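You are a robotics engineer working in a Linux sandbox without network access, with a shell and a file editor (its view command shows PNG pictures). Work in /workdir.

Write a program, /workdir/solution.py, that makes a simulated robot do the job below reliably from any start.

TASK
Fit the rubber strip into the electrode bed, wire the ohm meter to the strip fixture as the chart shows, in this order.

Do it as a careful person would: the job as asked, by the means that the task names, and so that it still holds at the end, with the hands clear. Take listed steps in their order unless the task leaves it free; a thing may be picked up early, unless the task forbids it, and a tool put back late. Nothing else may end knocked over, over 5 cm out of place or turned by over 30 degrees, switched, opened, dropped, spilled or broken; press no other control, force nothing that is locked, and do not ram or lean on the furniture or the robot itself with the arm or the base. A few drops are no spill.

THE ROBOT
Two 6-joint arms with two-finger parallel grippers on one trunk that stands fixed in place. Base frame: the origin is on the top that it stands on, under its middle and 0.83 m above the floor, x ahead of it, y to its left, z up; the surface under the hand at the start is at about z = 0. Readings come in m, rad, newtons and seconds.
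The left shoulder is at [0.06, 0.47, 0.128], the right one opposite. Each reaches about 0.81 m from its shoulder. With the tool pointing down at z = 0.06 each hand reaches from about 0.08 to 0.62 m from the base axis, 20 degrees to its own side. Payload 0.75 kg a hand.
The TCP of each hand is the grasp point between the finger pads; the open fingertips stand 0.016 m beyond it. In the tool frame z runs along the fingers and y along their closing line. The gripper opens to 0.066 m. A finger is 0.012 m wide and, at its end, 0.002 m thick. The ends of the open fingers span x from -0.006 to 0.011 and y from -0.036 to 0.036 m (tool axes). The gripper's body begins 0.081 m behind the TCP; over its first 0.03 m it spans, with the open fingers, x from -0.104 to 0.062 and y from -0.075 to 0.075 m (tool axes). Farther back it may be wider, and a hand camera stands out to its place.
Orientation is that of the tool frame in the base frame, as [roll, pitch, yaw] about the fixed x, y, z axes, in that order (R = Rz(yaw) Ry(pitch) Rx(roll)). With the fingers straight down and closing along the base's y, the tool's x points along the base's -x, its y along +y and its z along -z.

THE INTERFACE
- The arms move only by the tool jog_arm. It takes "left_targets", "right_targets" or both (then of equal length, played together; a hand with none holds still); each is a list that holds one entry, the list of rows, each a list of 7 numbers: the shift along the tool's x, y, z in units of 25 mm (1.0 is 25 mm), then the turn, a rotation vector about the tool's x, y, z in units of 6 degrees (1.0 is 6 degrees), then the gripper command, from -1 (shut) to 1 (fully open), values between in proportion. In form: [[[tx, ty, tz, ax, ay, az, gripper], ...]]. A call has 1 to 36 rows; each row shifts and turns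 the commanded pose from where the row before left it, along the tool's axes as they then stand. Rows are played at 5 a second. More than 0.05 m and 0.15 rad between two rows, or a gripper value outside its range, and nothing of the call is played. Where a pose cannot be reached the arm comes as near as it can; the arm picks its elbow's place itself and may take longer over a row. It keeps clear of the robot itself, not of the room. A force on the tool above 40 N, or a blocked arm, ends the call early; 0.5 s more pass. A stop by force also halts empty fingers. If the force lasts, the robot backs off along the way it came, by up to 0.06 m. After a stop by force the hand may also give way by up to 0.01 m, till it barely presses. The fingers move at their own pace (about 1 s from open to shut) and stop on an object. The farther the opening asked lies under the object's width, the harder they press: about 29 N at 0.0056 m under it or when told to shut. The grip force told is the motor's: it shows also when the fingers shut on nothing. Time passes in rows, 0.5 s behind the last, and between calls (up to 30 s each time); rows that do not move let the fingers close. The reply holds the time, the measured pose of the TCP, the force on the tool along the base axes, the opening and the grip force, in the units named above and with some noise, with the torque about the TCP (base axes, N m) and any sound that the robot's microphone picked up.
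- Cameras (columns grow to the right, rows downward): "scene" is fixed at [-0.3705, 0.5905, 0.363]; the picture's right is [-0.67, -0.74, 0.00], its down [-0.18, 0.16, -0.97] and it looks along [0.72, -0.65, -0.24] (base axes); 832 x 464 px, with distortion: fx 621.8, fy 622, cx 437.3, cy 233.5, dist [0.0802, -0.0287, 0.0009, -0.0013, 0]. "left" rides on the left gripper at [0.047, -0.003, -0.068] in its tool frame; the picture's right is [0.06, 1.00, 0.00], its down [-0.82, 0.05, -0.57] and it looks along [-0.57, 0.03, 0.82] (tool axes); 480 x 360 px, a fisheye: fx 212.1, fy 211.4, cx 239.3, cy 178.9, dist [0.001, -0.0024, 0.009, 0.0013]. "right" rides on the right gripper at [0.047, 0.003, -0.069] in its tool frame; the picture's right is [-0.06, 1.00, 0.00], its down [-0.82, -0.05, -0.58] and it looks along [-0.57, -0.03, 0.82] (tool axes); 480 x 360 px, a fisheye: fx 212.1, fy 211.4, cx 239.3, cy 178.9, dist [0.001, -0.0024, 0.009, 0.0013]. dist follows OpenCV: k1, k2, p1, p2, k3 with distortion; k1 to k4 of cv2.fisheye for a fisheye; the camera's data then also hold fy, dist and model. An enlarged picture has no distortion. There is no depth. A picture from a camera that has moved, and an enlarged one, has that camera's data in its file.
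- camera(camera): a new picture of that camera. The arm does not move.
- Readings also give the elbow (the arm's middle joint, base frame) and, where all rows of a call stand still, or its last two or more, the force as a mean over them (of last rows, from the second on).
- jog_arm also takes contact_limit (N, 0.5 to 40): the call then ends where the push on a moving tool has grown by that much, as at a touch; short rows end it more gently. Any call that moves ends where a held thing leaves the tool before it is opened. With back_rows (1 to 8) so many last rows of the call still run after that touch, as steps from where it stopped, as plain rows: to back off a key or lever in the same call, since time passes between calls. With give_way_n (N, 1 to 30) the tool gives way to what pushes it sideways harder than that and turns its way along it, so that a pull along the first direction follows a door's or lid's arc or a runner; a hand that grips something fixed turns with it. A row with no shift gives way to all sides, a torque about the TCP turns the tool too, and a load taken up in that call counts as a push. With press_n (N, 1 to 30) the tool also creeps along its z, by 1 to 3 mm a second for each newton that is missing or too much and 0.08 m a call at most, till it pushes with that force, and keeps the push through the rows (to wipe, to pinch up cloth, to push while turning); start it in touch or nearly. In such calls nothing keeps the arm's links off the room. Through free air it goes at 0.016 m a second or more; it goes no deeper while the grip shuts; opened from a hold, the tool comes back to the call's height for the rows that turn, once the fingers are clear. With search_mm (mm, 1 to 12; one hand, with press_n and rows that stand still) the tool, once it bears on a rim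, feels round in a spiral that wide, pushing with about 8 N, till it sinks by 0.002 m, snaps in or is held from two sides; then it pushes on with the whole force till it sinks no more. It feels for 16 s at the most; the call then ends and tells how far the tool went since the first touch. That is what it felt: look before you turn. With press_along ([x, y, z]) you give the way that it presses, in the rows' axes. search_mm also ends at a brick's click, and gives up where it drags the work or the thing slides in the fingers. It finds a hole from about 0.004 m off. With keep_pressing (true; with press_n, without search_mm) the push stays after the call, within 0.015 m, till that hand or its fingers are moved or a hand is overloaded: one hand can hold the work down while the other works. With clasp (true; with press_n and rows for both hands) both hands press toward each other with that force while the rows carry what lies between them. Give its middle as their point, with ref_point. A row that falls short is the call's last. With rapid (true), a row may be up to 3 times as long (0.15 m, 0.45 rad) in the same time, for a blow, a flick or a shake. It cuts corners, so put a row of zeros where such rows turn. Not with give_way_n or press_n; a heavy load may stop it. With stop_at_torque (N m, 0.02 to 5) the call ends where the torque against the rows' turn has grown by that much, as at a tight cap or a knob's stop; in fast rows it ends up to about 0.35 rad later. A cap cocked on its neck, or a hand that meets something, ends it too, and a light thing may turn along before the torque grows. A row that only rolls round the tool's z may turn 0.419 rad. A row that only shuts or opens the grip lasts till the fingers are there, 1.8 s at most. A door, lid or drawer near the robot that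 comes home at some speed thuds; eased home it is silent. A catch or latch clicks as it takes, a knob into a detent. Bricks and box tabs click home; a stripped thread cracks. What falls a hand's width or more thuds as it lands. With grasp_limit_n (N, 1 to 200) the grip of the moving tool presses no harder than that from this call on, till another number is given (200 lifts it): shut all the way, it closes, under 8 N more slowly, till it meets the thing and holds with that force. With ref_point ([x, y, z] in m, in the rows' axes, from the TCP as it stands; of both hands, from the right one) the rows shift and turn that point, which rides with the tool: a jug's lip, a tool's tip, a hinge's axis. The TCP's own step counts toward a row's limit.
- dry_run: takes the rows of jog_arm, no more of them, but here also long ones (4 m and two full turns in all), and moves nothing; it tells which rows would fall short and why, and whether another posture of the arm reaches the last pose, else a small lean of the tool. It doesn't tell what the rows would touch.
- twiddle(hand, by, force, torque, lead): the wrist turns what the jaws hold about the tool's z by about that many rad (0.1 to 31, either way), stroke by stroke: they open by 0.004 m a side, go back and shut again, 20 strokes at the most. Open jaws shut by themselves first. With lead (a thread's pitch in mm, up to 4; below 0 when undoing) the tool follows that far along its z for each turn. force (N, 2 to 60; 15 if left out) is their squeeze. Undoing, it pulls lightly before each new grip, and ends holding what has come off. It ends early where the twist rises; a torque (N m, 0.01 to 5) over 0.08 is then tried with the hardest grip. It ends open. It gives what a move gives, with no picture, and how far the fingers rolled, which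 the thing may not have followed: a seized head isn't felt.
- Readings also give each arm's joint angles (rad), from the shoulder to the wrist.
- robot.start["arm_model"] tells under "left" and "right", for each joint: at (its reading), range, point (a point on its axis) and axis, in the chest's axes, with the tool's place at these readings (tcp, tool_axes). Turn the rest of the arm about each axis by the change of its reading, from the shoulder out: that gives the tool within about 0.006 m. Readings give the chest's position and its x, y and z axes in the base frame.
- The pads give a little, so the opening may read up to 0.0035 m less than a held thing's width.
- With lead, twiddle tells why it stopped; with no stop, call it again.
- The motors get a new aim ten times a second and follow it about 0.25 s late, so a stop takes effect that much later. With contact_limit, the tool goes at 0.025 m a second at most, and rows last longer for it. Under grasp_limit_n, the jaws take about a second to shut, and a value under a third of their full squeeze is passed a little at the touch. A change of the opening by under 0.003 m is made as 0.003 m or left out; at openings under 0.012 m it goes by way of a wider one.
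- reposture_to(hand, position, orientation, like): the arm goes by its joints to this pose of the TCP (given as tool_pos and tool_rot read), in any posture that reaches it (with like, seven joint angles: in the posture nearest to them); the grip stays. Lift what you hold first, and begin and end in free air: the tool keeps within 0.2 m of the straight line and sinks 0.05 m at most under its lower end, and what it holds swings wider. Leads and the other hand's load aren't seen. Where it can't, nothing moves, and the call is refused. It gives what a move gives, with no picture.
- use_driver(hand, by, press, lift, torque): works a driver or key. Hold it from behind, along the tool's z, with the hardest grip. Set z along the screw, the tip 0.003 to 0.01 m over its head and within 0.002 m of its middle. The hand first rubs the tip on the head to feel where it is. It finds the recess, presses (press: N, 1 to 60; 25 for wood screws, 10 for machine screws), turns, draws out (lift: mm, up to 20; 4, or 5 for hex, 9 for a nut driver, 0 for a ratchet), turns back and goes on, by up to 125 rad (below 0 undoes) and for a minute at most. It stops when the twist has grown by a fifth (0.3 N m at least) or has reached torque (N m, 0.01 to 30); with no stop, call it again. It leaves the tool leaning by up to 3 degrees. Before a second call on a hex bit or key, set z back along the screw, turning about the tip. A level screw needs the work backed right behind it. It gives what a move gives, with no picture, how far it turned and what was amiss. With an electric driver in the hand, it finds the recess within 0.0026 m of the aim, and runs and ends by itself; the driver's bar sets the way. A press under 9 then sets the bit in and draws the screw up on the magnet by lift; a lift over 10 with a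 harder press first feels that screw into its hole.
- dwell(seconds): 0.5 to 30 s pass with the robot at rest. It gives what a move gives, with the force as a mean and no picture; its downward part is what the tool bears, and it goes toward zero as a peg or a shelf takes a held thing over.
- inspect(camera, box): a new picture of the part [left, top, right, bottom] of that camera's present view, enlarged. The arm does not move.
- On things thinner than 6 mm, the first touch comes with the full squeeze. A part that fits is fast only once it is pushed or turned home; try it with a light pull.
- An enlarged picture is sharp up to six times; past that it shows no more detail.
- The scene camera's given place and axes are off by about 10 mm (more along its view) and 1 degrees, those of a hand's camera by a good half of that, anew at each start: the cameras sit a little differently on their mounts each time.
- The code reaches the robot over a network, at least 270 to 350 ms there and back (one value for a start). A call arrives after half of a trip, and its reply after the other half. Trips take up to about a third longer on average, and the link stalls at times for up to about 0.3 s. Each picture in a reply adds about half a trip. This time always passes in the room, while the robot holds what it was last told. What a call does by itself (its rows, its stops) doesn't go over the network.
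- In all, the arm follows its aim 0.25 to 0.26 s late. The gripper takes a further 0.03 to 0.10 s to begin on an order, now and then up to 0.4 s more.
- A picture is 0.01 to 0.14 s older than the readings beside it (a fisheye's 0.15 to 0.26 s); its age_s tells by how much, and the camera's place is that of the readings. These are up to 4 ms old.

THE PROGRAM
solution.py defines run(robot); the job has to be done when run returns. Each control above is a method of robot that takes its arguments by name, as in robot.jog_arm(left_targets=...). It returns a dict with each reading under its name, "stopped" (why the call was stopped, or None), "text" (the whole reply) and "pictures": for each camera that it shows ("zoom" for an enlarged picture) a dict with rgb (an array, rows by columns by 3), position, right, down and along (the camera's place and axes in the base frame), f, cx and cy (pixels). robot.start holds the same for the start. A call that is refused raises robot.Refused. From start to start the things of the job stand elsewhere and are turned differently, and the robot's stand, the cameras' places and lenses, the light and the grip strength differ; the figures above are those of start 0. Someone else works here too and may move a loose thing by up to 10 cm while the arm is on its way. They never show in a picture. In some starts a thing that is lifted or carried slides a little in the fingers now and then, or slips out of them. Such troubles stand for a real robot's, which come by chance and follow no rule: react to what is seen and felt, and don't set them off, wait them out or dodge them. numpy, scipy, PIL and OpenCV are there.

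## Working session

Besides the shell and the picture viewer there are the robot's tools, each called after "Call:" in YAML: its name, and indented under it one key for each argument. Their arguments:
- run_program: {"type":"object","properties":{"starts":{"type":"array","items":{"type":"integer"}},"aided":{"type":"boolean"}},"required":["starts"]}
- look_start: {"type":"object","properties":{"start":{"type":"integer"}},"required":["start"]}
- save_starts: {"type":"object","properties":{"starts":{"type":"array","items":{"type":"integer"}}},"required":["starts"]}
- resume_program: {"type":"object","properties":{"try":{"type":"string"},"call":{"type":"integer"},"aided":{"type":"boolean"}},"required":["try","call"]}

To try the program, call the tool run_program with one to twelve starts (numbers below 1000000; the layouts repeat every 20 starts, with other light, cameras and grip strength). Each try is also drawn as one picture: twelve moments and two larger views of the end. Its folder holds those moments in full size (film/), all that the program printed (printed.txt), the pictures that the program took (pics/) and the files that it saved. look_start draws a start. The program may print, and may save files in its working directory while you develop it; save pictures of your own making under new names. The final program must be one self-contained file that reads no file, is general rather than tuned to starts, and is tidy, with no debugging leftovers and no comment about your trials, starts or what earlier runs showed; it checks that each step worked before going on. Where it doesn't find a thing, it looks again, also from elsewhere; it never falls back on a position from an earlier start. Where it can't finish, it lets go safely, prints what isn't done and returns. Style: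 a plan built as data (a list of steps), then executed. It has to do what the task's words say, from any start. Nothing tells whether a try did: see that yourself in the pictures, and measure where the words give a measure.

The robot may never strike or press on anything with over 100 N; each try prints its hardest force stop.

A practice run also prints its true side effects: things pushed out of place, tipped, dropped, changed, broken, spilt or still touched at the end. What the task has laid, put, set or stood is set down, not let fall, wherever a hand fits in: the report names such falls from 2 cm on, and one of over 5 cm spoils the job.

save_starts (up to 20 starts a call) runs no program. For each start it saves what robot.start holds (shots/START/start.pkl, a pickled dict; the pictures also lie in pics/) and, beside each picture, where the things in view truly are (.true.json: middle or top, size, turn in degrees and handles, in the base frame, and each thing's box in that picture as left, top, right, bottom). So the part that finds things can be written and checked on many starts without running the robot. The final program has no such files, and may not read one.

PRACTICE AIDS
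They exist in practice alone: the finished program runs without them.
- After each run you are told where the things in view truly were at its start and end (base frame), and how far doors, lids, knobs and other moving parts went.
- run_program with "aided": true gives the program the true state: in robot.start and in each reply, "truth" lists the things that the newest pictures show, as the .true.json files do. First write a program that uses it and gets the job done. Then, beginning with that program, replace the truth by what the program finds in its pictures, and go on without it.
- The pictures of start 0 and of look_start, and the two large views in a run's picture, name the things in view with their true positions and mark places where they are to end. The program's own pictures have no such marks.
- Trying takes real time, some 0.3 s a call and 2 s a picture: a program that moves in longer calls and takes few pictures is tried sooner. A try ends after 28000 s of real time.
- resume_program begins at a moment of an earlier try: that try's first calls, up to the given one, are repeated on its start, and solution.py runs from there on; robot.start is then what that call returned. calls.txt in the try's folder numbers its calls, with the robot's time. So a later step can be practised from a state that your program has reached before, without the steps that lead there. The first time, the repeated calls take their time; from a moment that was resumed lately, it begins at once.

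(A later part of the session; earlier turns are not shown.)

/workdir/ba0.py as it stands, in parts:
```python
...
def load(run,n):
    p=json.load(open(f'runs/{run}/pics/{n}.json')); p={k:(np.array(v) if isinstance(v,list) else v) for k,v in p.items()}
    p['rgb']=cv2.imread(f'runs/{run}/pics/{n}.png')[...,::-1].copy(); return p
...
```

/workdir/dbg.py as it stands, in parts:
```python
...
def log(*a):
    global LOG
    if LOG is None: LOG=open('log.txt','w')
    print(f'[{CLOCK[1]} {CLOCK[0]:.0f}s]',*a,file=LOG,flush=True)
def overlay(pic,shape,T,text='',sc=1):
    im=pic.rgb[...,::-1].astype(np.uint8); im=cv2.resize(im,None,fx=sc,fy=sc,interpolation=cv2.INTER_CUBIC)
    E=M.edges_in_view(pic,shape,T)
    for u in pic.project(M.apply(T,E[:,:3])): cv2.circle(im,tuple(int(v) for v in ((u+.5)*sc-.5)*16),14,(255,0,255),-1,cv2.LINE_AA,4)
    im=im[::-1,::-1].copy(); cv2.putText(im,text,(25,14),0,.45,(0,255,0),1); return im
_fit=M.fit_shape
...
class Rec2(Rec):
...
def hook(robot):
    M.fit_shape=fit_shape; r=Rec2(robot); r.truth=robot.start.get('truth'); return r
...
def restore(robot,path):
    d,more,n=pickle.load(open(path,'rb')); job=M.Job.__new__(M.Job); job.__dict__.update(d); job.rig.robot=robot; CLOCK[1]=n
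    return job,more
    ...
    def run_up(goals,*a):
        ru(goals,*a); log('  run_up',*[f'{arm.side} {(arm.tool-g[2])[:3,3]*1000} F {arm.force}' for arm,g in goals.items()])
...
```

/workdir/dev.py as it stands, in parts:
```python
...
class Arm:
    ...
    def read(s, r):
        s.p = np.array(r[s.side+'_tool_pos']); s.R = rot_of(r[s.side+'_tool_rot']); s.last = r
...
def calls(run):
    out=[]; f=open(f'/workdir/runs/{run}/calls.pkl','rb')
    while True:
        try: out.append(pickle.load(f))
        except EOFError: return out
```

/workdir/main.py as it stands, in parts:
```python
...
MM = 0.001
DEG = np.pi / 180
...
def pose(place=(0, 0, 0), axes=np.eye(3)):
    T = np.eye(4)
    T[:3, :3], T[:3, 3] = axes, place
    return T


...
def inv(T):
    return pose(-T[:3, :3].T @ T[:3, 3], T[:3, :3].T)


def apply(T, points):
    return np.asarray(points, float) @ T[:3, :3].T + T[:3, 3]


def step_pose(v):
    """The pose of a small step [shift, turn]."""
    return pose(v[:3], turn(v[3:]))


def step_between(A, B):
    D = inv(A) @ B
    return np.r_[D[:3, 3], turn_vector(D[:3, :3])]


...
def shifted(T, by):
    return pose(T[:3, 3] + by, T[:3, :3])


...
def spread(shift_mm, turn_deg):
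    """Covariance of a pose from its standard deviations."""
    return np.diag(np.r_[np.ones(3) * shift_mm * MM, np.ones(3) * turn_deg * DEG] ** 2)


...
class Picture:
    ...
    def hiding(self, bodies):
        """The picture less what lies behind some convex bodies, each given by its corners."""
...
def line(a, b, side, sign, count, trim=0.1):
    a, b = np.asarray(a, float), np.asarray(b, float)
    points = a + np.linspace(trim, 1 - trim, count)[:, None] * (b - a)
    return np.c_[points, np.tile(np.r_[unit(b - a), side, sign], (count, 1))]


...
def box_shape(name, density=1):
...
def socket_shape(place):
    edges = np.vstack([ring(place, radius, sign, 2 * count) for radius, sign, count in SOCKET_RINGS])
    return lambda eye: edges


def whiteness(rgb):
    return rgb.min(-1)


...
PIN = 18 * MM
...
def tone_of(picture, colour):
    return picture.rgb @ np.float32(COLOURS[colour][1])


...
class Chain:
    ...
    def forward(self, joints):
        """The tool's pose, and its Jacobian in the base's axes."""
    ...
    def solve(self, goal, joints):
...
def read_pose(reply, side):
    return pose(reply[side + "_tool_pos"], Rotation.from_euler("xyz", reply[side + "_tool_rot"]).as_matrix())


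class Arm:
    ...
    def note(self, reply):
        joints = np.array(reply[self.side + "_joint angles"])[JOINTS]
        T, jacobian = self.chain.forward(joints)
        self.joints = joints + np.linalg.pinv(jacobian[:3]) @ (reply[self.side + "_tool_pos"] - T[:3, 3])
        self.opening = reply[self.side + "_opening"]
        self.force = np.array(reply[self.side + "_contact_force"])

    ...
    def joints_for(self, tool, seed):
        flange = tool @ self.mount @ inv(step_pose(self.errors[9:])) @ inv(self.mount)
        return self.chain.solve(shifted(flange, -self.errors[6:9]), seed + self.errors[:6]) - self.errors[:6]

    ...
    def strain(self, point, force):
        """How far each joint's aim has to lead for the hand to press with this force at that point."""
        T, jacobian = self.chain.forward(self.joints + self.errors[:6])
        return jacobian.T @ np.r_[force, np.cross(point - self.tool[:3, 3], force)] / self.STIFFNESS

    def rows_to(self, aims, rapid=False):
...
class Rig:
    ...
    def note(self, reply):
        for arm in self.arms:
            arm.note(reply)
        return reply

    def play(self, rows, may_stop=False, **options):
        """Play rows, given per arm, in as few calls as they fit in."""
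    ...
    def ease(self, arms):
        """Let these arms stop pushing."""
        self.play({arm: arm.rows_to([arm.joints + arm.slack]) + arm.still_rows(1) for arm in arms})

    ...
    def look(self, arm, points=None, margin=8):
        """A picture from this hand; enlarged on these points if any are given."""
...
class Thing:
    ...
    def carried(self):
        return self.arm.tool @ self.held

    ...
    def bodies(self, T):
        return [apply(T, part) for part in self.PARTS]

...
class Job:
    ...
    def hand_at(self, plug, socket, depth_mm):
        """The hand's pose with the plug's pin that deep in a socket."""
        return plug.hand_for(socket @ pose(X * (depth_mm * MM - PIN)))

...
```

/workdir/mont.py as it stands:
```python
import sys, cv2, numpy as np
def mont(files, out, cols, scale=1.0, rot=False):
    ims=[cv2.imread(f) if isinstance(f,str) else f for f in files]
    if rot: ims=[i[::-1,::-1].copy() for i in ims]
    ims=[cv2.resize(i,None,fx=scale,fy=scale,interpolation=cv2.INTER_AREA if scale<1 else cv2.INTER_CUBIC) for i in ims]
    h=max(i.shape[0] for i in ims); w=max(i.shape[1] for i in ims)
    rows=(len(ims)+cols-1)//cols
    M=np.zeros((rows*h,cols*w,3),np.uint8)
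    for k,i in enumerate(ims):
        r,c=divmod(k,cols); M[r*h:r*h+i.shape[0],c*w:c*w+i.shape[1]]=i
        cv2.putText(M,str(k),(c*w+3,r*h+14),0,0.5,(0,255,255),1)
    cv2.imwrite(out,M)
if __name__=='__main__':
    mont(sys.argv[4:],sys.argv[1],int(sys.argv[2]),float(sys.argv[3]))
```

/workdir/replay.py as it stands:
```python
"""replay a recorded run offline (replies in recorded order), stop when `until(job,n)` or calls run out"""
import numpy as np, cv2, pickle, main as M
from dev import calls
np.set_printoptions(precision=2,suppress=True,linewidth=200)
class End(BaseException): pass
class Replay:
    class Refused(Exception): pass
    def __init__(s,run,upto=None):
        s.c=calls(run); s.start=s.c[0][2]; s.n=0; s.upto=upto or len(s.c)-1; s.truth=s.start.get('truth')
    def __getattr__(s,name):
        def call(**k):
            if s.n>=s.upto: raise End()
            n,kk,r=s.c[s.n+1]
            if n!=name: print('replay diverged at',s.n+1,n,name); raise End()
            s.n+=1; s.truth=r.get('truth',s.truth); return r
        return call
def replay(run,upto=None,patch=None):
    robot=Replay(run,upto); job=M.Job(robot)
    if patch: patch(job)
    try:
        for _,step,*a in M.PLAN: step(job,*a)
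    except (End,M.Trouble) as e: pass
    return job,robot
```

```bash
cd /workdir && grep -n "" runs/018_start19/log.txt | sed -n '/\[13[0-9] /,/\[186 /p' | cut -d: -f2- | cut -c1-190 | grep -v "box_shape" | head -80
```

```text
[130 250s]   press red plug for FORCE + 14 ahead 1.5 tip [16.19  0.86  1.61] F [-10.3   5.2   5.1] None None
[131 252s]   press red plug for FORCE + 16 ahead 1.5 tip [17.93  0.82  1.73] F [-6.5  1.   2.1] snap None
[132 253s] > release red plug for FORCE +
[135 259s] > review left
[137 261s]   fit 53 plug_shape share 0.79 n 96 d [2.81 0.52 0.08] [-0.59 -0.41  0.14] sd [0.41 0.23 0.2 ] [3.51 0.91 0.77]
[137 261s]   fit 54 plug_shape share 0.79 n 100 d [3.05 0.51 0.36] [-5.59 -3.63 -1.69] sd [0.61 0.48 0.54] [5.64 2.2  1.8 ]
[137 261s]   home? red plug for FORCE + True [2.81 0.52 0.08] [-0.59 -0.41  0.14]
[137 261s]   boxes fixture [303.7  37. ] -1.2 meter [317.55 267.83] -7.1
[137 261s] > advance_lead yellow plug for SENSE + yellow plug for B
[137 261s] > grasp yellow plug for SENSE + yellow plug for B
[139 268s]   fit 55 plug_shape share 1.00 n 116 d [-2.36  0.89  1.34] [0.2  0.94 1.1 ] sd [0.45 0.06 0.33] [0.77 1.12 0.2 ]
[140 268s]   fit 56 plug_shape share 1.00 n 112 d [-12.13   0.37   2.68] [-0.28  0.08  0.79] sd [0.25 0.07 0.19] [0.63 0.66 0.14]
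[142 274s]   run_up left [0.82 0.17 1.24] F [ 0.4 -0.8  3.1] right [ 1.07 -2.39 -0.27] F [0.5 0.6 2.2]
[143 277s]   run_up left [0.55 0.26 0.53] F [-1.3  1.1  6.5]
[146 280s]   fit 57 plug_shape share 0.96 n 53 d [-0.3   0.23  2.1 ] [-10.96  -0.69  -0.56] sd [0.38 0.07 0.19] [0.73 0.85 0.14]
[147 280s]   fit 58 plug_shape share 1.00 n 54 d [-0.01 -1.19 -0.25] [ 0.49 -0.11  0.06] sd [0.32 0.08 0.16] [0.71 0.6  0.14]
[147 280s] > aim_plugs yellow plug for SENSE + yellow plug for B
[152 292s]   run_up left [-2.23  0.39 -0.97] F [-3.5  2.4 -0.1] right [-0.85 -0.56 -3.3 ] F [-1.6 -9.7  0. ]
[153 292s]   fit 61 plug_shape share 1.00 n 55 d [ 0.18  0.11 -0.13] [-0.38 -0.51  0.37] sd [0.42 0.08 0.21] [0.78 0.98 0.16]
[153 292s]   fit 62 socket_shape share 1.00 n 79 d [0.08 0.62 0.9 ] [ 0.01  0.02 -0.03] sd [0.48 0.14 0.27] [0.26 0.27 0.33]
[154 292s]   fit 63 plug_shape share 1.00 n 53 d [-0.19 -0.1  -0.02] [-0.17  0.11 -0.3 ] sd [0.37 0.1  0.19] [0.84 0.69 0.18]
[154 292s]   fit 64 socket_shape share 1.00 n 74 d [ 0.36 -0.08  0.46] [ 0.04  0.01 -0.05] sd [0.49 0.14 0.26] [0.26 0.27 0.33]
[154 292s] > enter yellow plug for SENSE + yellow plug for B
[155 296s]   run_up left [-5.19 -0.15 -2.41] F [-14.8   7.9   7.2] right [-3.6   1.04 -0.28] F [-3.5 -8.9  0.4]
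[156 298s]   run_up left [-1.59 -0.01 -2.95] F [-3.8  2.   0.2] right [-2.39  1.09 -0.41] F [-3.  -9.7 -0.7]
[157 300s]   press yellow plug for SENSE + 3 ahead 3.7 tip [ 4.72  0.84 -3.23] F [-9.5  5.9  6.7] None None
[158 302s]   press yellow plug for B 3 ahead 3.3 tip [6.02 0.35 0.08] F [-2.9 -8.   2.9] None None
[159 303s]   press yellow plug for SENSE + 14 ahead 9.3 tip [ 8.64  1.14 -6.83] F [-21.2   8.7   9.6] None None
[160 305s]   press yellow plug for SENSE + 16 ahead 5.4 tip [10.81  1.45 -8.63] F [-16.2   7.2   7.5] None None
[161 306s]   press yellow plug for SENSE + 18 ahead 3.2 tip [11.99  1.64 -8.71] F [-12.7   5.1   8.8] None None
[162 308s]   press yellow plug for SENSE + 20 ahead 2.0 tip [12.94  2.46 -8.8 ] F [-15.7   9.    9.6] None None
[163 309s]   press yellow plug for SENSE + 23 ahead 1.5 tip [16.65  4.29 -8.32] F [-6.4  6.2  1.5] None None
[164 311s]   press yellow plug for SENSE + 26 ahead 1.5 tip [21.31  5.97 -7.83] F [-4.7  3.7  1. ] None None
[166 313s]   press yellow plug for B 14 ahead 8.0 tip [13.77  0.4   0.16] F [ -9.2 -11.5   3.8] None None
[167 315s]   press yellow plug for B 16 ahead 1.5 tip [18.28  0.12 -0.01] F [-6.1 -6.2  0.3] snap None
[168 316s] > release yellow plug for SENSE + yellow plug for B
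[171 322s] > review left right
[173 324s]   fit 66 plug_shape share 0.82 n 98 d [2.9  0.33 0.06] [-0.26 -0.16 -0.82] sd [0.44 0.25 0.19] [4.55 0.89 0.82]
[173 324s]   fit 67 plug_shape share 0.87 n 108 d [3.4  0.21 0.28] [-7.93 -3.12 -3.49] sd [0.65 0.57 0.52] [6.58 2.02 2.05]
[173 324s]   home? red plug for FORCE + True [3.4  0.21 0.28] [-7.93 -3.12 -3.49]
[173 324s]   fit 68 plug_shape share 0.51 n 59 d [ 2.79 -0.43  0.02] [ 2.99 -0.81  3.03] sd [0.45 0.26 0.2 ] [2.5  0.96 0.71]
[173 324s]   fit 69 plug_shape share 1.00 n 120 d [-16.67  -1.19  -0.34] [ 2.23 -1.11  4.84] sd [0.6  0.22 0.53] [1.73 2.05 0.69]
[173 324s]   home? yellow plug for SENSE + False [-16.67  -1.19  -0.34] [ 2.23 -1.11  4.84]
[174 324s]   fit 71 Strip share 1.00 n 69 d [ 0.   -0.22 -0.65] [1.34 0.08 0.03] sd [2.   0.67 0.39] [0.66 0.57 0.69]
[174 324s]   home? strip True [ 0.   -0.22 -0.65] [1.34 0.08 0.03]
[174 324s]   fit 72 plug_shape share 0.97 n 115 d [ 0.19  0.23 -0.03] [ 1.83  0.3  -0.39] sd [0.28 0.15 0.2 ] [1.57 0.92 0.4 ]
[174 324s]   home? red plug for A True [ 0.19  0.23 -0.03] [ 1.83  0.3  -0.39]
[174 324s]   fit 73 plug_shape share 0.94 n 111 d [ 0.46  0.79 -0.03] [7.76 0.22 0.61] sd [0.3  0.15 0.2 ] [1.67 0.96 0.34]
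[174 324s]   home? yellow plug for B True [ 0.46  0.79 -0.03] [7.76 0.22 0.61]
[174 324s] PRINT Starting over: not right home: yellow plug for SENSE +
[175 328s] > advance_lead yellow plug for SENSE +
[176 333s] > grasp yellow plug for SENSE +
[178 335s]   fit 74 plug_shape share 1.00 n 122 d [ 2.86  0.98 -1.44] [-1.89 -5.34 -1.69] sd [0.22 0.09 0.28] [0.77 1.36 0.18]
[180 341s]   run_up left [0.43 1.17 1.79] F [0.3 0.3 2.8]
[181 343s]   run_up left [1.01 1.06 0.92] F [-0.7 -0.4  3.8]
[183 347s]   press yellow plug for SENSE + 14 ahead 8.6 tip [ 8.92  0.89 -0.59] F [-16.5   5.1   7.6] None None
[184 348s]   press yellow plug for SENSE + 16 ahead 5.1 tip [11.18  1.25 -1.42] F [-15.5   6.2   4. ] None None
[185 350s]   press yellow plug for SENSE + 18 ahead 2.8 tip [12.16  1.79 -1.91] F [-13.5   6.6   4.3] None None
[186 351s]   press yellow plug for SENSE + 20 ahead 1.8 tip [13.69  2.1  -1.84] F [-9.8  3.7  8.4] None None
```

```bash
cd /workdir && d=runs/018_start19/fits; python mont.py v/a.jpg 3 1 $d/061* $d/062* $d/069* $d/074* $d/053* runs/018_start5/fits/$(ls runs/018_start5/fits | grep plug | sed -n 40p)
```

```text
(no output)
```

View /workdir/v/a.jpg

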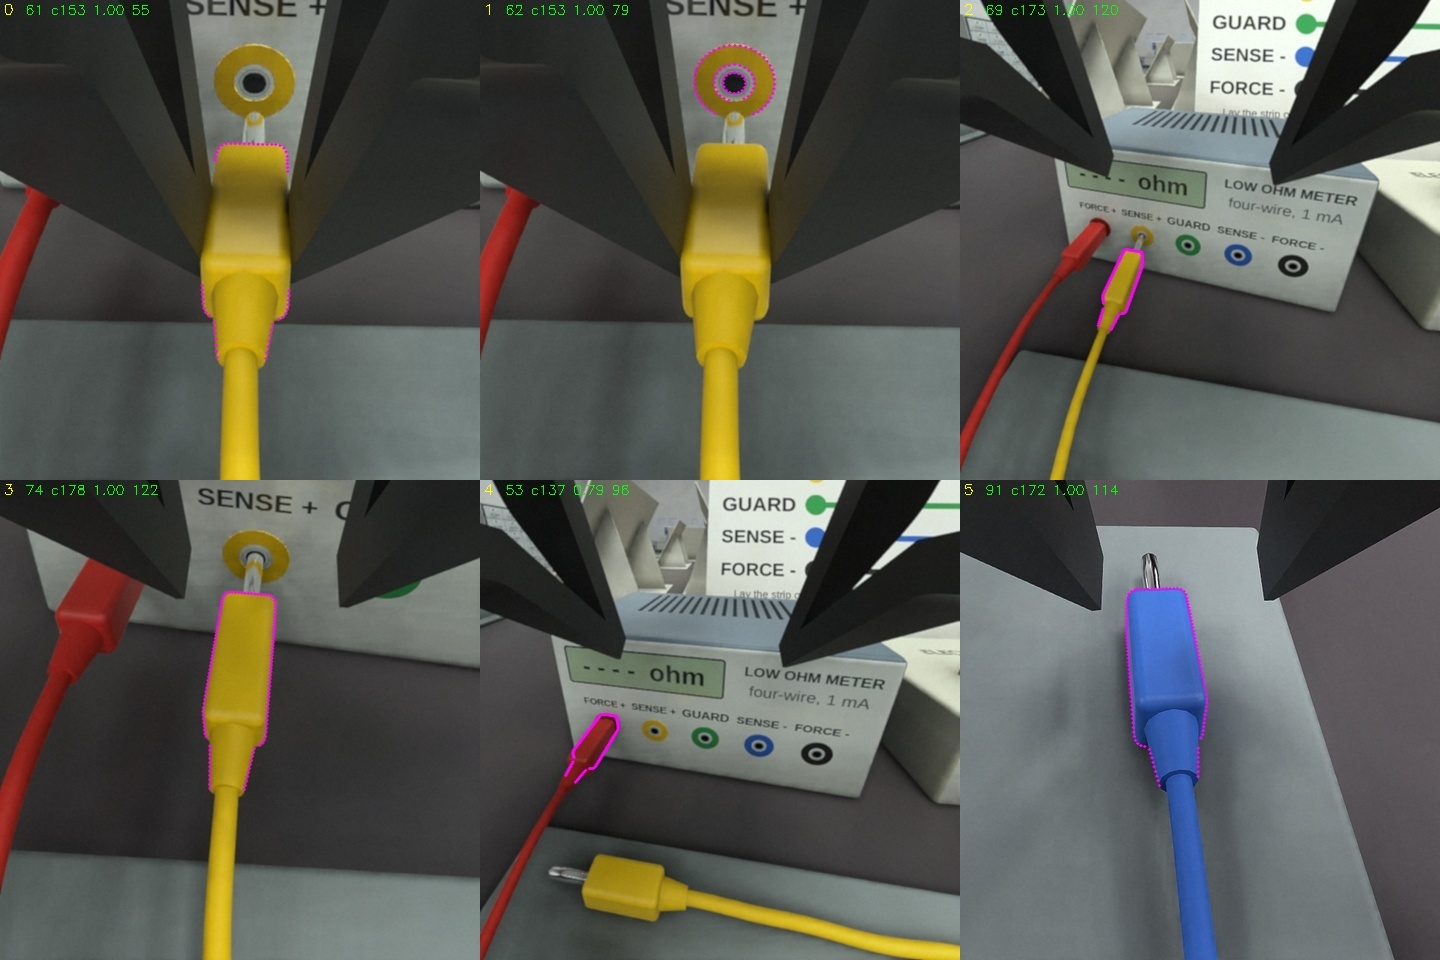

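```bash
cd /workdir && cat >> replay.py <<'E'
def checkpoints(run,method,which,tag=None):
    """pickle the job just before the k-th calls of a method -> ck/<run>_<method><k>.pkl"""
    import os; os.makedirs('ck',exist_ok=True); count=[0]
    robot=Replay(run); job=M.Job(robot); f=getattr(job,method)
    def g(*a):
        k=count[0]; count[0]+=1
        if k in which:
            rig=job.rig; r=rig.robot; rig.robot=None
            pickle.dump(({n:v for n,v in job.__dict__.items() if not callable(v)},dict(args=a),robot.n),open(f'ck/{run}_{method}{k}.pkl','wb')); rig.robot=r
            print(f'ck/{run}_{method}{k}.pkl call',robot.n,[getattr(x,'name',x) for y in a for x in (y if isinstance(y,(list,dict,set)) else [y])],flush=True)
            if k==max(which): raise End()
        return f(*a)
    setattr(job,method,g)
    try:
        for _,step,*a in M.PLAN: step(job,*a)
    except (End,M.Trouble): pass
E
(python -c "
from replay import *
checkpoints('018_start19','enter',[0]); checkpoints('018_start14','enter',[0]); checkpoints('018_start2','enter',[0])" > v/c1.txt 2>&1 &
python -c "
from replay import *
checkpoints('018_start5','enter',[0,1,2,4])" > v/c2.txt 2>&1; wait); cat v/c1.txt v/c2.txt; head -3 runs/018_start19/calls.txt; grep -n "enter" -A12 runs/018_start19/log.txt | head -16 | cut -c1-170;  grep -n "enter" -A5 runs/018_start14/log.txt | head -7 | cut -c1-170
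```

```text
ck/018_start19_enter0.pkl call 64 ['red plug for FORCE +', 'red plug for A']
ck/018_start14_enter0.pkl call 63 ['red plug for FORCE +', 'red plug for A']
ck/018_start2_enter0.pkl call 66 ['red plug for FORCE +', 'red plug for A']
ck/018_start5_enter0.pkl call 62 ['red plug for FORCE +', 'red plug for A']
ck/018_start5_enter1.pkl call 97 ['yellow plug for SENSE +', 'yellow plug for B']
ck/018_start5_enter2.pkl call 133 ['green plug for GUARD', 'green plug for E']
Starting over: not right home: red plug for FORCE +
ck/018_start5_enter4.pkl call 221 ['black plug for FORCE -', 'black plug for D']
1 2.9 s jog_arm
2 3.3 s inspect
3 4.0 s camera
57:[64 123s] > enter red plug for FORCE + red plug for A
58-[65 127s]   run_up left [-4.49 -0.96 -1.07] F [-14.6   5.7   8.1] right [-3.92  1.83 -0.46] F [ -5.4 -11.9   0.9]
59-[66 130s]   run_up left [-1.63 -0.09 -1.51] F [-4.3  1.6 -0.9] right [-5.14  1.11 -6.75] F [-2.3 -6.2 -2.5]
60-[67 131s]   press red plug for FORCE + 3 ahead 3.7 tip [5.62 1.18 0.08] F [-10.8   7.8   8.5] None None
61-[68 134s]   run_up right [-4.7   2.44 -1.64] F [-3.  -9.9 -0.7]
62-[69 136s]   run_up right [-3.5   1.58 -2.39] F [-3.4 -8.3 -0.5]
63-[70 139s]   run_up right [-3.53  1.11 -2.47] F [-3.3 -8.  -1. ]
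64-[71 142s]   run_up right [-4.52  0.09 -2.05] F [-3.4 -7.8  0.1]
65-[72 144s]   run_up right [-3.53  0.77 -2.02] F [-3.5 -9.1 -0.6]
66-[73 147s]   run_up right [-4.94 -0.25 -5.75] F [-2.7 -7.7 -1.6]
67-[75 150s]   press red plug for FORCE + 14 ahead 8.2 tip [11.19  1.11 -0.24] F [-18.    6.1   9.9] None None
68-[76 152s]   press red plug for FORCE + 16 ahead 2.8 tip [11.42  1.3  -0.87] F [-18.4   7.2   8.1] None None
69-[77 153s]   press red plug for FORCE + 18 ahead 2.6 tip [11.59  1.23 -1.27] F [-19.2   6.4   9.9] None None
--
81:[91 177s] > enter red plug for A
82-[92 180s]   run_up right [-3.11  0.74 -0.34] F [-3.3 -8.7  1.4]
57:[63 113s] > enter red plug for FORCE + red plug for A
58-[64 117s]   run_up left [-5.92 -1.65 -2.65] F [-10.1   4.1   2.2] right [-3.75  1.2  -0.58] F [-3.6 -9.6 -0.7]
59-[65 120s]   run_up left [-2.01 -0.91 -1.01] F [-4.5  3.5  0.5] right [-2.39  0.62  0.13] F [-2.8 -6.7 -1. ]
60-[66 121s]   press red plug for FORCE + 3 ahead 4.0 tip [ 5.37 -0.05  0.51] F [-8.7  6.2  5.3] None None
61-[67 122s]   press red plug for A 3 ahead 4.4 tip [5.92 0.07 0.23] F [-4.  -7.   2.7] None None
62-[68 124s]   press red plug for FORCE + 14 ahead 8.6 tip [11.05  0.25  0.22] F [-13.8   7.1   5.1] None None
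--
```

```bash
cd /workdir && cat > exp.py <<'E'
import sys; sys.path.insert(0,'/workdir')
from dbg import *
import dbg
from main import *
def setup(robot,ck):
    robot=hook(robot); job,more=restore(robot,f'/workdir/ck/{ck}.pkl'); return robot,job,more['args']
def quiet():
    dbg.QUIET=True
def probe(job,plug,socket,tag):
    rig,arm=job.rig,plug.arm
    pic=rig.look(arm,np.vstack([apply(plug.carried,plug.SPAN),apply(socket,[Z*.012])]))
    hand=pic.eye@inv(arm.mount)
    fp=dbg._fit(pic,tone_of(pic,plug.colour),plug.shape,inv(pic.eye)@hand@plug.held,spread([3,1.5,2],4))
    T=pic.eye@fp.T
    rest=pic.hiding(plug.bodies(T))
    fs=dbg._fit(rest,whiteness(pic.rgb),socket_shape(np.zeros(3)),inv(pic.eye)@socket,spread(1.5,.3))
    wide=rig.look(arm); w=wide.hiding(plug.bodies(T))
    box=socket@inv(plug.seat)
    fb=dbg._fit(w,whiteness(wide.rgb),box_shape(plug.box,2),inv(wide.eye)@box,spread(2,1.5))
    B=wide.eye@fb.T@plug.seat
    f=lambda v:' '.join('%5.1f'%x for x in np.r_[v[:3]*1000,v[3:]/DEG])
    log(tag,'enc',f(step_between(socket,plug.carried@pose(X*PIN))),'F',arm.force)
    log('     slip',f(step_between(plug.held,inv(hand)@T)),'%.2f'%fp.share,'| ring',f(step_between(socket,pic.eye@fs.T))[:17],'%.2f'%fs.share,'| box',f(step_between(socket,B)),'%.2f %d'%(fb.share,fb.count))
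    t=[t for t in rig.robot.truth if plug.colour+' plug' in t['name'] and abs(t['centre'][1]-socket[1,3])<.04]
    log('     true',[(x['centre'],x['yaw'],x.get('tilt')) for x in t])
    os.makedirs('fits',exist_ok=True)
    cv2.imwrite(f'fits/{dbg.CLOCK[1]:03d}z.jpg',overlay(pic,plug.shape,fp.T,tag)); cv2.imwrite(f'fits/{dbg.CLOCK[1]:03d}w.jpg',overlay(w,box_shape(plug.box,2),fb.T,tag))
E
cat > solution.py <<'E'
import sys; sys.path.insert(0,'/workdir')
from exp import *
def run(robot):
    robot,job,(sockets,)=setup(robot,'018_start19_enter0'); rig=job.rig
    plug=[p for p in sockets if p.arm is rig.left][0]; arm=plug.arm; socket=sockets[plug]
    probe(job,plug,socket,'before')
    aim=socket@pose(Z*1*MM)
    for k in range(4):
        rig.run_up({arm:[job.hand_at(plug,aim,d) for d in (-7,-1,5)]})
        tip=job.tip(plug,socket); probe(job,plug,socket,'peck')
        if tip[0]>2.5*MM and abs(tip[2]-1*MM)<.7*MM: break
        aim=aim@pose((tip-Z*MM)*[0,-.7,-.7])
    def step(dx,dy,dz,force,rows=3):
        goal=arm.joints_for(shifted(arm.tool,socket[:3,:3]@np.array([dx,dy,dz])*MM),arm.joints)
        rest=goal+arm.slack+np.sign(goal-arm.joints)*arm.LAG
        r=rig.play({arm:arm.rows_to([rest+arm.strain(socket[:3,3],socket[:3,0])*force]*rows)},may_stop=True)
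        return r
    for k in range(4):
        step(2,0,0,2); probe(job,plug,socket,'step')
    for force in (6,10,12,14,16,18,20):
        r=step(1,0,0,force); probe(job,plug,socket,f'force {force} {r.get("heard")}')
        if r.get('heard'): break
E
```

```text
(no output)
```

Call:
resume_program:
  try: "018_start19"
  call: 64
  aided: true

```text
start 19: the program ran to its end; ended at 158 s after 35 calls; force stops 0; side effects: fw red lead a is still touched; fw red lead b is still touched; picture: runs/019_start19/film.png
truly, at the start (base frame, m): rubber strip middle [0.357, -0.181, 0.019], turned -105.0 degrees; electrode bed top [0.337, 0.04, 0.067], turned -90.0 degrees; blue lead middle [0.109, 0.077, 0.011]; blue plug middle [0.126, 0.315, 0.014], turned -4.0 degrees; blue plug middle [0.092, -0.162, 0.014], turned -4.0 degrees; red lead middle [0.141, 0.074, 0.011]; red plug middle [0.158, 0.313, 0.014], turned -4.0 degrees; red plug middle [0.124, -0.164, 0.014], turned -4.0 degrees; green lead middle [0.173, 0.072, 0.011]; green plug middle [0.19, 0.31, 0.014], turned -4.0 degrees; green plug middle [0.156, -0.166, 0.014], turned -4.0 degrees; black lead middle [0.205, 0.07, 0.011]; black plug middle [0.222, 0.308, 0.014], turned -4.0 degrees; black plug middle [0.188, -0.169, 0.014], turned -4.0 degrees; yellow lead middle [0.237, 0.067, 0.011]; yellow plug middle [0.254, 0.306, 0.014], turned -4.0 degrees
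truly, at the end (base frame, m): rubber strip middle [0.336, 0.041, 0.07], turned -90.0 degrees; electrode bed top [0.337, 0.04, 0.067], turned -90.0 degrees; blue lead middle [0.109, 0.077, 0.011]; blue plug middle [0.127, 0.315, 0.014], turned -4.0 degrees; blue plug middle [0.093, -0.162, 0.014], turned -4.0 degrees; red lead middle [0.158, 0.216, 0.02]; red plug middle [0.293, 0.326, 0.032], turned -89.0 degrees; red plug middle [0.261, 0.104, 0.029], turned 89.0 degrees; green lead middle [0.174, 0.072, 0.011]; green plug middle [0.191, 0.31, 0.014], turned -4.0 degrees; green plug middle [0.157, -0.166, 0.014], turned -4.0 degrees; black lead middle [0.205, 0.07, 0.011]; black plug middle [0.222, 0.308, 0.014], turned -4.0 degrees; black plug middle [0.189, -0.169, 0.014], turned -4.0 degrees; yellow lead middle [0.237, 0.067, 0.011]; yellow plug middle [0.254, 0.306, 0.014], turned -4.0 degrees
```

```bash
cd /workdir && cut -c1-200 $(ls -d runs/*/ | tail -1)log.txt
```

```text
[66 0s] before enc  -9.8   0.6  -0.6  -0.2  -0.4   0.4 F [-3.4  2.7  0.9]
[66 0s]      slip   0.2  -0.0  -0.1  -0.0  -0.3  -0.1 1.00 | ring  -0.2  -0.0   0.1 1.00 | box  -1.1  -0.4   0.3  -0.1  -2.2   0.2 0.91 199
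[66 0s]      true [([0.264, 0.323, 0.031], -90.0, 91)]
[69 128s] peck enc   3.8   0.5   0.4   0.1   0.3   0.2 F [-6.9  3.6  3.2]
[69 128s]      slip  -0.2  -0.0   0.1  -0.1   0.2  -0.1 0.96 | ring  -0.3   0.0   0.3 1.00 | box  -1.3  -0.5   0.5  -0.0  -1.7   0.3 0.94 242
[69 128s]      true [([0.278, 0.324, 0.032], -90.0, 91)]
[72 131s] step enc   5.2   0.4   0.1  -0.1   0.5   0.7 F [-11.7   5.5   6.9]
[72 131s]      slip  -0.3   0.0   0.3  -0.2  -0.1  -0.0 0.93 | ring  -0.2  -0.1   0.2 1.00 | box  -1.5  -0.5   0.5  -0.0  -1.7   0.4 0.95 251
[72 131s]      true [([0.279, 0.324, 0.032], -90.0, 91)]
[75 134s] step enc   7.7   0.5  -0.5   0.1   0.6   1.0 F [-7.1  3.3  4.4]
[75 134s]      slip  -0.4   0.0   0.6  -0.4  -0.8   0.1 0.91 | ring   0.0  -0.1   0.2 1.00 | box  -1.3  -0.5   0.5  -0.0  -1.7   0.4 0.97 255
[75 134s]      true [([0.282, 0.324, 0.031], -89.0, 91)]
[78 137s] step enc   9.8   0.5  -0.4   0.0   0.6   1.2 F [-9.7  4.6  6. ]
[78 137s]      slip  -0.4   0.1   0.9  -0.3  -1.4   0.1 0.92 | ring   0.1   0.1   0.2 1.00 | box  -1.3  -0.4   0.5  -0.0  -1.7   0.4 0.98 260
[78 137s]      true [([0.284, 0.324, 0.031], -89.0, 92)]
[81 140s] step enc  10.3   0.5  -0.5   0.0   0.9   1.4 F [-15.6   7.6   9. ]
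[81 140s]      slip  -0.4   0.1   0.9  -0.5  -1.5   0.1 0.92 | ring  -0.0   0.0   0.3 1.00 | box  -1.4  -0.6   0.5  -0.1  -1.6   0.3 0.98 263
[81 140s]      true [([0.284, 0.324, 0.031], -89.0, 92)]
[84 143s] force 6 None enc  10.3   0.4  -0.7  -0.1   1.2   1.5 F [-15.5   6.9   5.6]
[84 143s]      slip  -0.4   0.1   1.0  -0.5  -1.7   0.0 0.91 | ring  -0.1  -0.1   0.2 1.00 | box  -1.4  -0.6   0.6  -0.0  -1.5   0.3 0.98 265
[84 143s]      true [([0.284, 0.323, 0.031], -89.0, 91)]
[87 146s] force 10 None enc  10.8   0.5  -1.0  -0.3   1.6   1.8 F [-18.3   4.6   5.7]
[87 146s]      slip  -0.4  -0.1   1.0   0.1  -1.9  -0.2 0.87 | ring   0.2  -0.1   0.2 1.00 | box  -1.1  -0.6   0.4  -0.0  -1.3   0.3 0.99 274
[87 146s]      true [([0.285, 0.323, 0.032], -89.0, 91)]
[90 148s] force 12 None enc  11.5   0.5  -0.7  -0.1   1.8   1.9 F [-20.7   7.1   5.8]
[90 148s]      slip  -0.6  -0.2   1.1   0.7  -1.7  -0.5 0.89 | ring  -0.0  -0.1   0.0 1.00 | box  -1.4  -0.8   0.5  -0.1  -1.3   0.3 0.99 279
[90 148s]      true [([0.286, 0.323, 0.032], -88.0, 91)]
[93 151s] force 14 None enc  12.3   0.2  -1.0  -0.0   2.1   1.7 F [-19.6   3.7  -0.5]
[93 151s]      slip  -0.5  -0.2   1.1   0.7  -1.8  -0.5 0.87 | ring   0.2   0.0   0.2 1.00 | box  -1.0  -0.6   0.6  -0.1  -1.1   0.3 0.99 278
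[93 151s]      true [([0.287, 0.323, 0.032], -89.0, 91)]
[96 154s] force 16 None enc  12.7   0.2  -1.0   0.1   2.3   1.7 F [-20.9   4.9  -0.4]
[96 154s]      slip  -0.5   0.2   1.1  -1.1  -1.8   0.1 0.91 | ring  -0.1  -0.2  -0.1 1.00 | box  -1.4  -0.8   0.3  -0.0  -1.3   0.3 0.98 282
[96 154s]      true [([0.287, 0.323, 0.032], -89.0, 90)]
[99 157s] force 18 snap enc  18.3   2.6  -0.3   0.3   2.2   1.7 F [-13.5   1.7  -7.2]
[99 157s]      slip  -0.4  -0.4   0.6   0.8  -0.8  -1.0 0.91 | ring  -0.0   0.0   0.0 0.00 | box   1.4   1.8   0.5   0.0  -1.2  -0.7 0.99 310
[99 157s]      true [([0.292, 0.326, 0.032], -89.0, 89)]
```

```bash
cd /workdir && cat > t_k.py <<'E'
import numpy as np, main as M, pickle
from dev import calls
np.set_printoptions(precision=2,suppress=True,linewidth=200)
D={'left':[],'right':[]}
for run in ['018_start2','018_start5','018_start14','018_start19']:
    c=calls(run); st=c[0][2]
    for side in D:
        arm=M.Arm(st,side); aim=arm.aim
        for n,k,r in c[1:]:
            if n!='jog_arm': continue
            rows=k.get(side+'_targets',[[]])[0]
            for row in rows: aim=aim@M.step_pose(np.r_[np.array(row[:3])*.025,np.array(row[3:6])*6*M.DEG])
            arm.note(r)
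            if r['stopped']: aim=M.read_pose(r,side); continue
            if not rows: continue
            try: qa=arm.chain.solve(aim,arm.joints)
            except M.Trouble: continue
            T,J=arm.chain.forward(arm.joints)
            tau=-J.T@np.r_[r[side+'_contact_force'],r[side+'_wrist_torque']]
            still=len(rows)>1 and not np.any(np.array(rows[-1][:6]))
            D[side].append((int(run.split('start')[1]),arm.joints,qa-arm.joints,tau,still,J))
pickle.dump(D,open('v/k.pkl','wb'))
E
python t_k.py; cat > t_k2.py <<'E'
import numpy as np,pickle
np.set_printoptions(precision=3,suppress=True,linewidth=200)
D=pickle.load(open('v/k.pkl','rb'))
for side in D:
  for s in (2,5,14,19):
    d=[x for x in D[side] if x[0]==s]; q=np.array([x[1] for x in d]); dq=np.array([x[2] for x in d]); tau=np.array([x[3] for x in d]); J=np.array([x[5] for x in d])
    out=[]
    for j in range(6):
        A=np.c_[dq[:,j],np.ones(len(d)),J[:,2,j]]
        if j in(1,2): A=np.c_[A,np.sin(q[:,1]),np.cos(q[:,1])]
        w=np.ones(len(d))
        for it in range(20):
            x=np.linalg.lstsq(A*w[:,None],tau[:,j]*w,rcond=None)[0]; r=tau[:,j]-A@x; sd=1.48*np.median(abs(r)); w=1/np.sqrt(1+(r/sd/2)**2)
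        out.append(f'{x[0]:6.1f}({sd:.2f},{x[1]:5.2f},{x[2]:5.1f})')
    print(side,s,len(d),*out)
E
python t_k2.py
```

```text
left 2 124   59.5(0.37, 0.12,  0.0)   31.3(0.64, 2.71,  5.5)  100.5(0.94,-3.36,  0.3)   33.5(0.26,-0.09,  3.3)   79.6(0.69,-0.23,  7.6)    2.6(0.04, 0.01,482.0)
left 5 197   55.4(0.40, 0.18,  0.0)   42.2(0.68, 2.09,  2.9)   89.1(1.00,-1.26,  3.7)   29.0(0.23,-0.43,  2.2)   37.4(0.74,-0.12,  4.2)    1.2(0.04, 0.01,-228.6)
left 14 188    0.0(0.35,-0.14,  0.0)   -0.7(0.46, 7.40,  2.7)   11.2(1.04,22.92,  9.7)   -0.5(0.24,-0.02, -0.8)   -2.4(0.64,-0.13,  2.8)    0.0(0.04,-0.01,266.2)
left 19 198   42.9(0.33,-0.12,  0.0)   42.5(0.68, 4.14,  4.7)  161.8(0.98, 1.17,  3.0)    5.2(0.24,-0.07, -0.3)   69.8(0.89, 0.26,  3.8)    1.4(0.05, 0.04,-1994.9)
right 2 142   63.1(0.37, 0.17,  0.0)   54.2(0.85, 2.45,  3.3)  128.4(1.11, 3.73,  2.4)   17.2(0.23,-0.08,  2.0)   50.8(0.75,-0.19,  1.8)    3.3(0.04, 0.02,-1605.5)
right 5 166   47.0(0.35, 0.08,  0.0)   40.5(0.56, 2.34,  4.5)  127.1(0.98, 3.06,  3.6)    9.2(0.13,-0.11,  1.7)   42.4(0.68,-0.16,  1.8)    0.8(0.04, 0.01,212.8)
right 14 185   45.0(0.34, 0.00,  0.0)    1.2(0.63, 3.28,  7.7)   -3.0(1.45, 2.91,  6.9)    5.3(0.18,-0.02,  0.8)    0.5(0.71,-0.25,  3.0)   -0.0(0.02, 0.00,526.2)
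right 19 133   40.7(0.47, 0.14,  0.0)   17.6(0.75, 1.72,  5.3)   52.2(0.93, 0.81,  2.6)    6.4(0.20,-0.08,  1.2)    4.3(1.30,-0.47,  5.6)    1.0(0.02, 0.00,983.2)
```

```bash
cd /workdir && cat > plot.py <<'E'
import numpy as np,cv2
def scatter(x,y,c=None,size=(380,300),title='',xl=None,yl=None):
    im=np.full((size[1],size[0],3),255,np.uint8); x=np.asarray(x);y=np.asarray(y)
    xl=xl or (np.percentile(x,1),np.percentile(x,99)); yl=yl or (np.percentile(y,1),np.percentile(y,99))
    f=lambda a,b:(int(20+(a-xl[0])/(xl[1]-xl[0])*(size[0]-40)),int(size[1]-20-(b-yl[0])/(yl[1]-yl[0])*(size[1]-45)))
    cv2.line(im,f(0,yl[0]),f(0,yl[1]),(200,200,200)); cv2.line(im,f(xl[0],0),f(xl[1],0),(200,200,200))
    for k in range(len(x)):
        if abs(x[k])<1e6: cv2.circle(im,f(x[k],y[k]),2,(0,0,0) if c is None else c[k],-1)
    cv2.putText(im,f'{title} x {xl[0]:.3g}..{xl[1]:.3g} y {yl[0]:.3g}..{yl[1]:.3g}',(3,14),0,.42,(0,0,200),1); return im
E
cat > t_k3.py <<'E'
import numpy as np,pickle,cv2
from plot import scatter
D=pickle.load(open('v/k.pkl','rb')); rows=[]
for side,s in (('left',2),('right',2)):
    d=[x for x in D[side] if x[0]==s]; dq=np.array([x[2] for x in d]); tau=np.array([x[3] for x in d]); c=[(255,0,0) if x[4] else (0,0,255) for x in d]
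    ims=[scatter(dq[:,j]*1000,tau[:,j],c,title=f'{side} J{j+1}') for j in range(6)]
    rows+= [np.hstack(ims[:3]),np.hstack(ims[3:])]
cv2.imwrite('v/a.jpg',np.vstack(rows))
E
python t_k3.py
```

```text
(no output)
```

View /workdir/v/a.jpg

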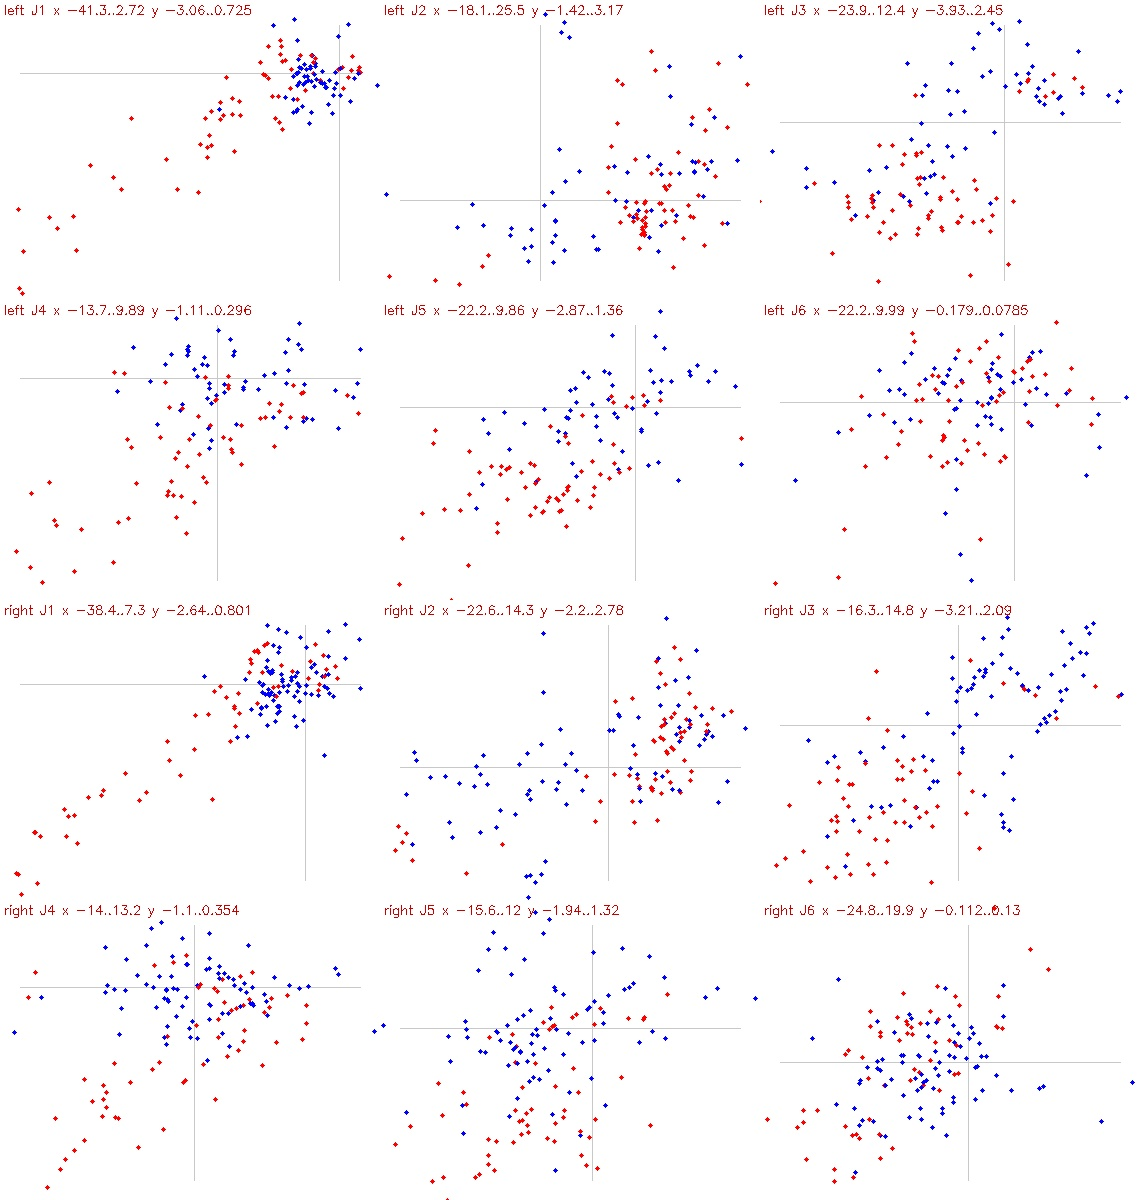

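```bash
cd /workdir && cat > t_k4.py <<'E'
import numpy as np, main as M, pickle, sys
from dev import calls
np.set_printoptions(precision=2,suppress=True,linewidth=200)
d,more,n=pickle.load(open('ck/018_start19_enter0.pkl','rb')); arm=d['rig'].left; aim=arm.aim; side='left'
print('slack',arm.slack*1000); q0=arm.joints
f=lambda v,p='%6.1f':''.join(p%x for x in v)
for n,k,r in calls(sys.argv[1])[1:]:
    if n!='jog_arm': continue
    for row in k[side+'_targets'][0]: aim=aim@M.step_pose(np.r_[np.array(row[:3])*.025,np.array(row[3:6])*6*M.DEG])
    arm.note(r); qa=arm.chain.solve(aim,arm.joints); T,J=arm.chain.forward(arm.joints)
    tau=-J.T@np.r_[r[side+'_contact_force'],r[side+'_wrist_torque']]
    print('move',f((arm.joints-q0)*1000),'| lead',f((qa-arm.joints-arm.slack)*1000),'| tau',f(tau,'%6.2f')); q0=arm.joints
print('dq/dx per mm',np.linalg.solve(J,np.r_[1,0,0,0,0,0]), 'tau per N',J.T@np.r_[1,0,0,0,0,0], 'per Nz',J.T@np.r_[0,0,1,0,0,0]); print(r['text'])
E
python t_k4.py 019_start19
```

```text
slack [ -1.3   -0.68  -6.29   8.54  -0.41 -11.05]
move  -57.0  31.5 -39.9  37.3  -4.1 -92.0 | lead   -2.5  11.9  -5.1  -2.9  -9.0   1.7 | tau  -0.13  0.06 -2.14 -0.36 -1.28 -0.01
move   -4.4   6.2  -5.6   3.7   0.2   2.0 | lead   -8.8  10.1  -6.5   0.1  -7.5 -11.6 | tau  -0.41  0.81 -2.79 -0.55 -1.74 -0.05
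move   -6.7   9.7  -7.3   0.1  -0.5  -2.0 | lead   -6.4   6.5  -4.9   3.8  -6.7  -7.7 | tau  -0.21  0.45 -1.75 -0.34 -1.16 -0.03
move   -6.4   6.3  -7.0   3.3   0.1  -4.0 | lead   -6.7   9.8  -5.3   0.6  -7.3  -5.6 | tau  -0.30  0.63 -2.41 -0.48 -1.57 -0.03
move   -3.6   3.1  -5.0   8.6   4.1  -8.0 | lead   -9.3  13.1  -7.3  -4.7 -11.2  -1.5 | tau  -0.55  1.10 -3.85 -0.75 -2.30 -0.02
move   -4.5   0.7  -2.5  11.9   1.0 -12.0 | lead  -13.9  11.9 -11.7 -14.3  -9.0   5.9 | tau  -0.71  0.23 -4.58 -0.93 -2.29 -0.00
move   -6.6   3.2  -5.1  14.3   2.3 -13.0 | lead  -20.5   8.1 -13.6 -22.2 -12.3   6.4 | tau  -1.57  0.03 -4.92 -1.32 -2.35  0.02
move   -2.1   2.8  -5.4   4.5   5.6  -5.0 | lead  -29.3   7.9 -15.5 -15.1 -16.7  -1.9 | tau  -1.48 -0.08 -6.10 -1.40 -2.83  0.07
move   -5.1   4.4  -5.5   9.3   2.9 -17.0 | lead  -30.6   5.7 -17.6 -22.8 -15.1   9.8 | tau  -2.12 -1.55 -6.66 -1.80 -2.36  0.11
move   -2.3   2.0  -3.8   5.5   3.5  -7.0 | lead  -37.7   7.4 -21.6 -21.7 -16.9  -0.5 | tau  -2.00 -1.67 -7.33 -1.89 -2.72  0.07
move  -21.5   7.9 -10.2   1.6  -1.0 -23.0 | lead  -22.9   0.9 -17.4 -20.6 -13.7  15.0 | tau  -1.63 -3.11 -6.52 -1.59 -1.93  0.14
dq/dx per mm [-3.06  2.43 -2.4   0.6  -0.94 -3.36] tau per N [-0.14 -0.06 -0.29 -0.1  -0.1   0.  ] per Nz [ 0.   -0.26 -0.26 -0.04 -0.02  0.  ]
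taken
```

```bash
cd /workdir && cat >> exp.py <<'E'
F6=lambda v:' '.join('%5.1f'%x for x in np.r_[v[:3]*1000,v[3:]/DEG])
def enc(job,plug,socket): return F6(step_between(socket,plug.carried@pose(X*PIN)))
def line_up(job,sockets):
    aims=dict(sockets)
    for _ in range(5):
        job.rig.run_up({p.arm:[job.hand_at(p,s,d) for d in (-11,-5,-2)] for p,s in aims.items()},0.7)
        for p,s in aims.items(): log('line',p.arm.side,enc(job,p,s),p.arm.force)
        aims={p:s for p,s in aims.items() if np.linalg.norm(job.tip(p,s)[1:])>0.6*MM}
        if not aims: break
def drive(job,plug,socket,gain=.7,top=23):
    rig,arm=job.rig,plug.arm
    at=lambda d: arm.joints_for(job.hand_at(plug,socket,d),arm.joints)
    rate=(at(14)-at(4))/10; k=(rate**2*arm.STIFFNESS).sum()*1000; step=float(np.clip(8/k,2,5))
    log('drive',plug.name,'k %.1f'%k,rate*1000)
    trim=np.zeros(6); force=0; depth=job.tip(plug,socket)[0]/MM; goal=3
    for n in range(24):
        lead=arm.slack+np.sign(rate)*arm.LAG+trim+arm.strain(socket[:3,3],socket[:3,0])*force
        r=rig.play({arm:arm.rows_to([at(depth)+lead,at(goal)+lead,at(goal)+lead],rapid=True)},may_stop=True,rapid=True)
        new=job.tip(plug,socket)[0]/MM
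        log('  F %4.1f goal %4.1f'%(force,goal),enc(job,plug,socket),arm.force,r.get('heard') or '',(r['stopped'] or '')[:40])
        if r.get('heard') or new>17 or force>top: break
        trim+=gain*(at(new)-arm.joints)
        if new-depth<0.5*(goal-depth) or new>12: force+=3 if force<11 else 1.5
        else: force=max(force,3)
        depth=new; goal=min(depth+step,max(13,depth+.3))
    rig.ease([arm])
def trial(robot,ck,**k):
    robot,job,(sockets,)=setup(robot,ck)
    sockets={p:s@pose(Z*.5*MM) for p,s in sockets.items()}
    line_up(job,sockets)
    for p,s in sockets.items(): drive(job,p,s,**k)
E
cat > solution.py <<'E'
import sys; sys.path.insert(0,'/workdir')
from exp import *
def run(robot):
    n=round(robot.start['clock'])
    trial(robot,open('/workdir/which.txt').read().strip())
E
echo 018_start19_enter0 > which.txt; cat > last.sh <<'E'
#!/bin/bash
cd /workdir; cut -c1-${1:-170} $(ls -d runs/*/ | tail -1)log.txt | sed 's/^\[\([0-9]*\) [0-9]*s\]/\1/'
E
chmod +x last.sh
```

```text
(no output)
```

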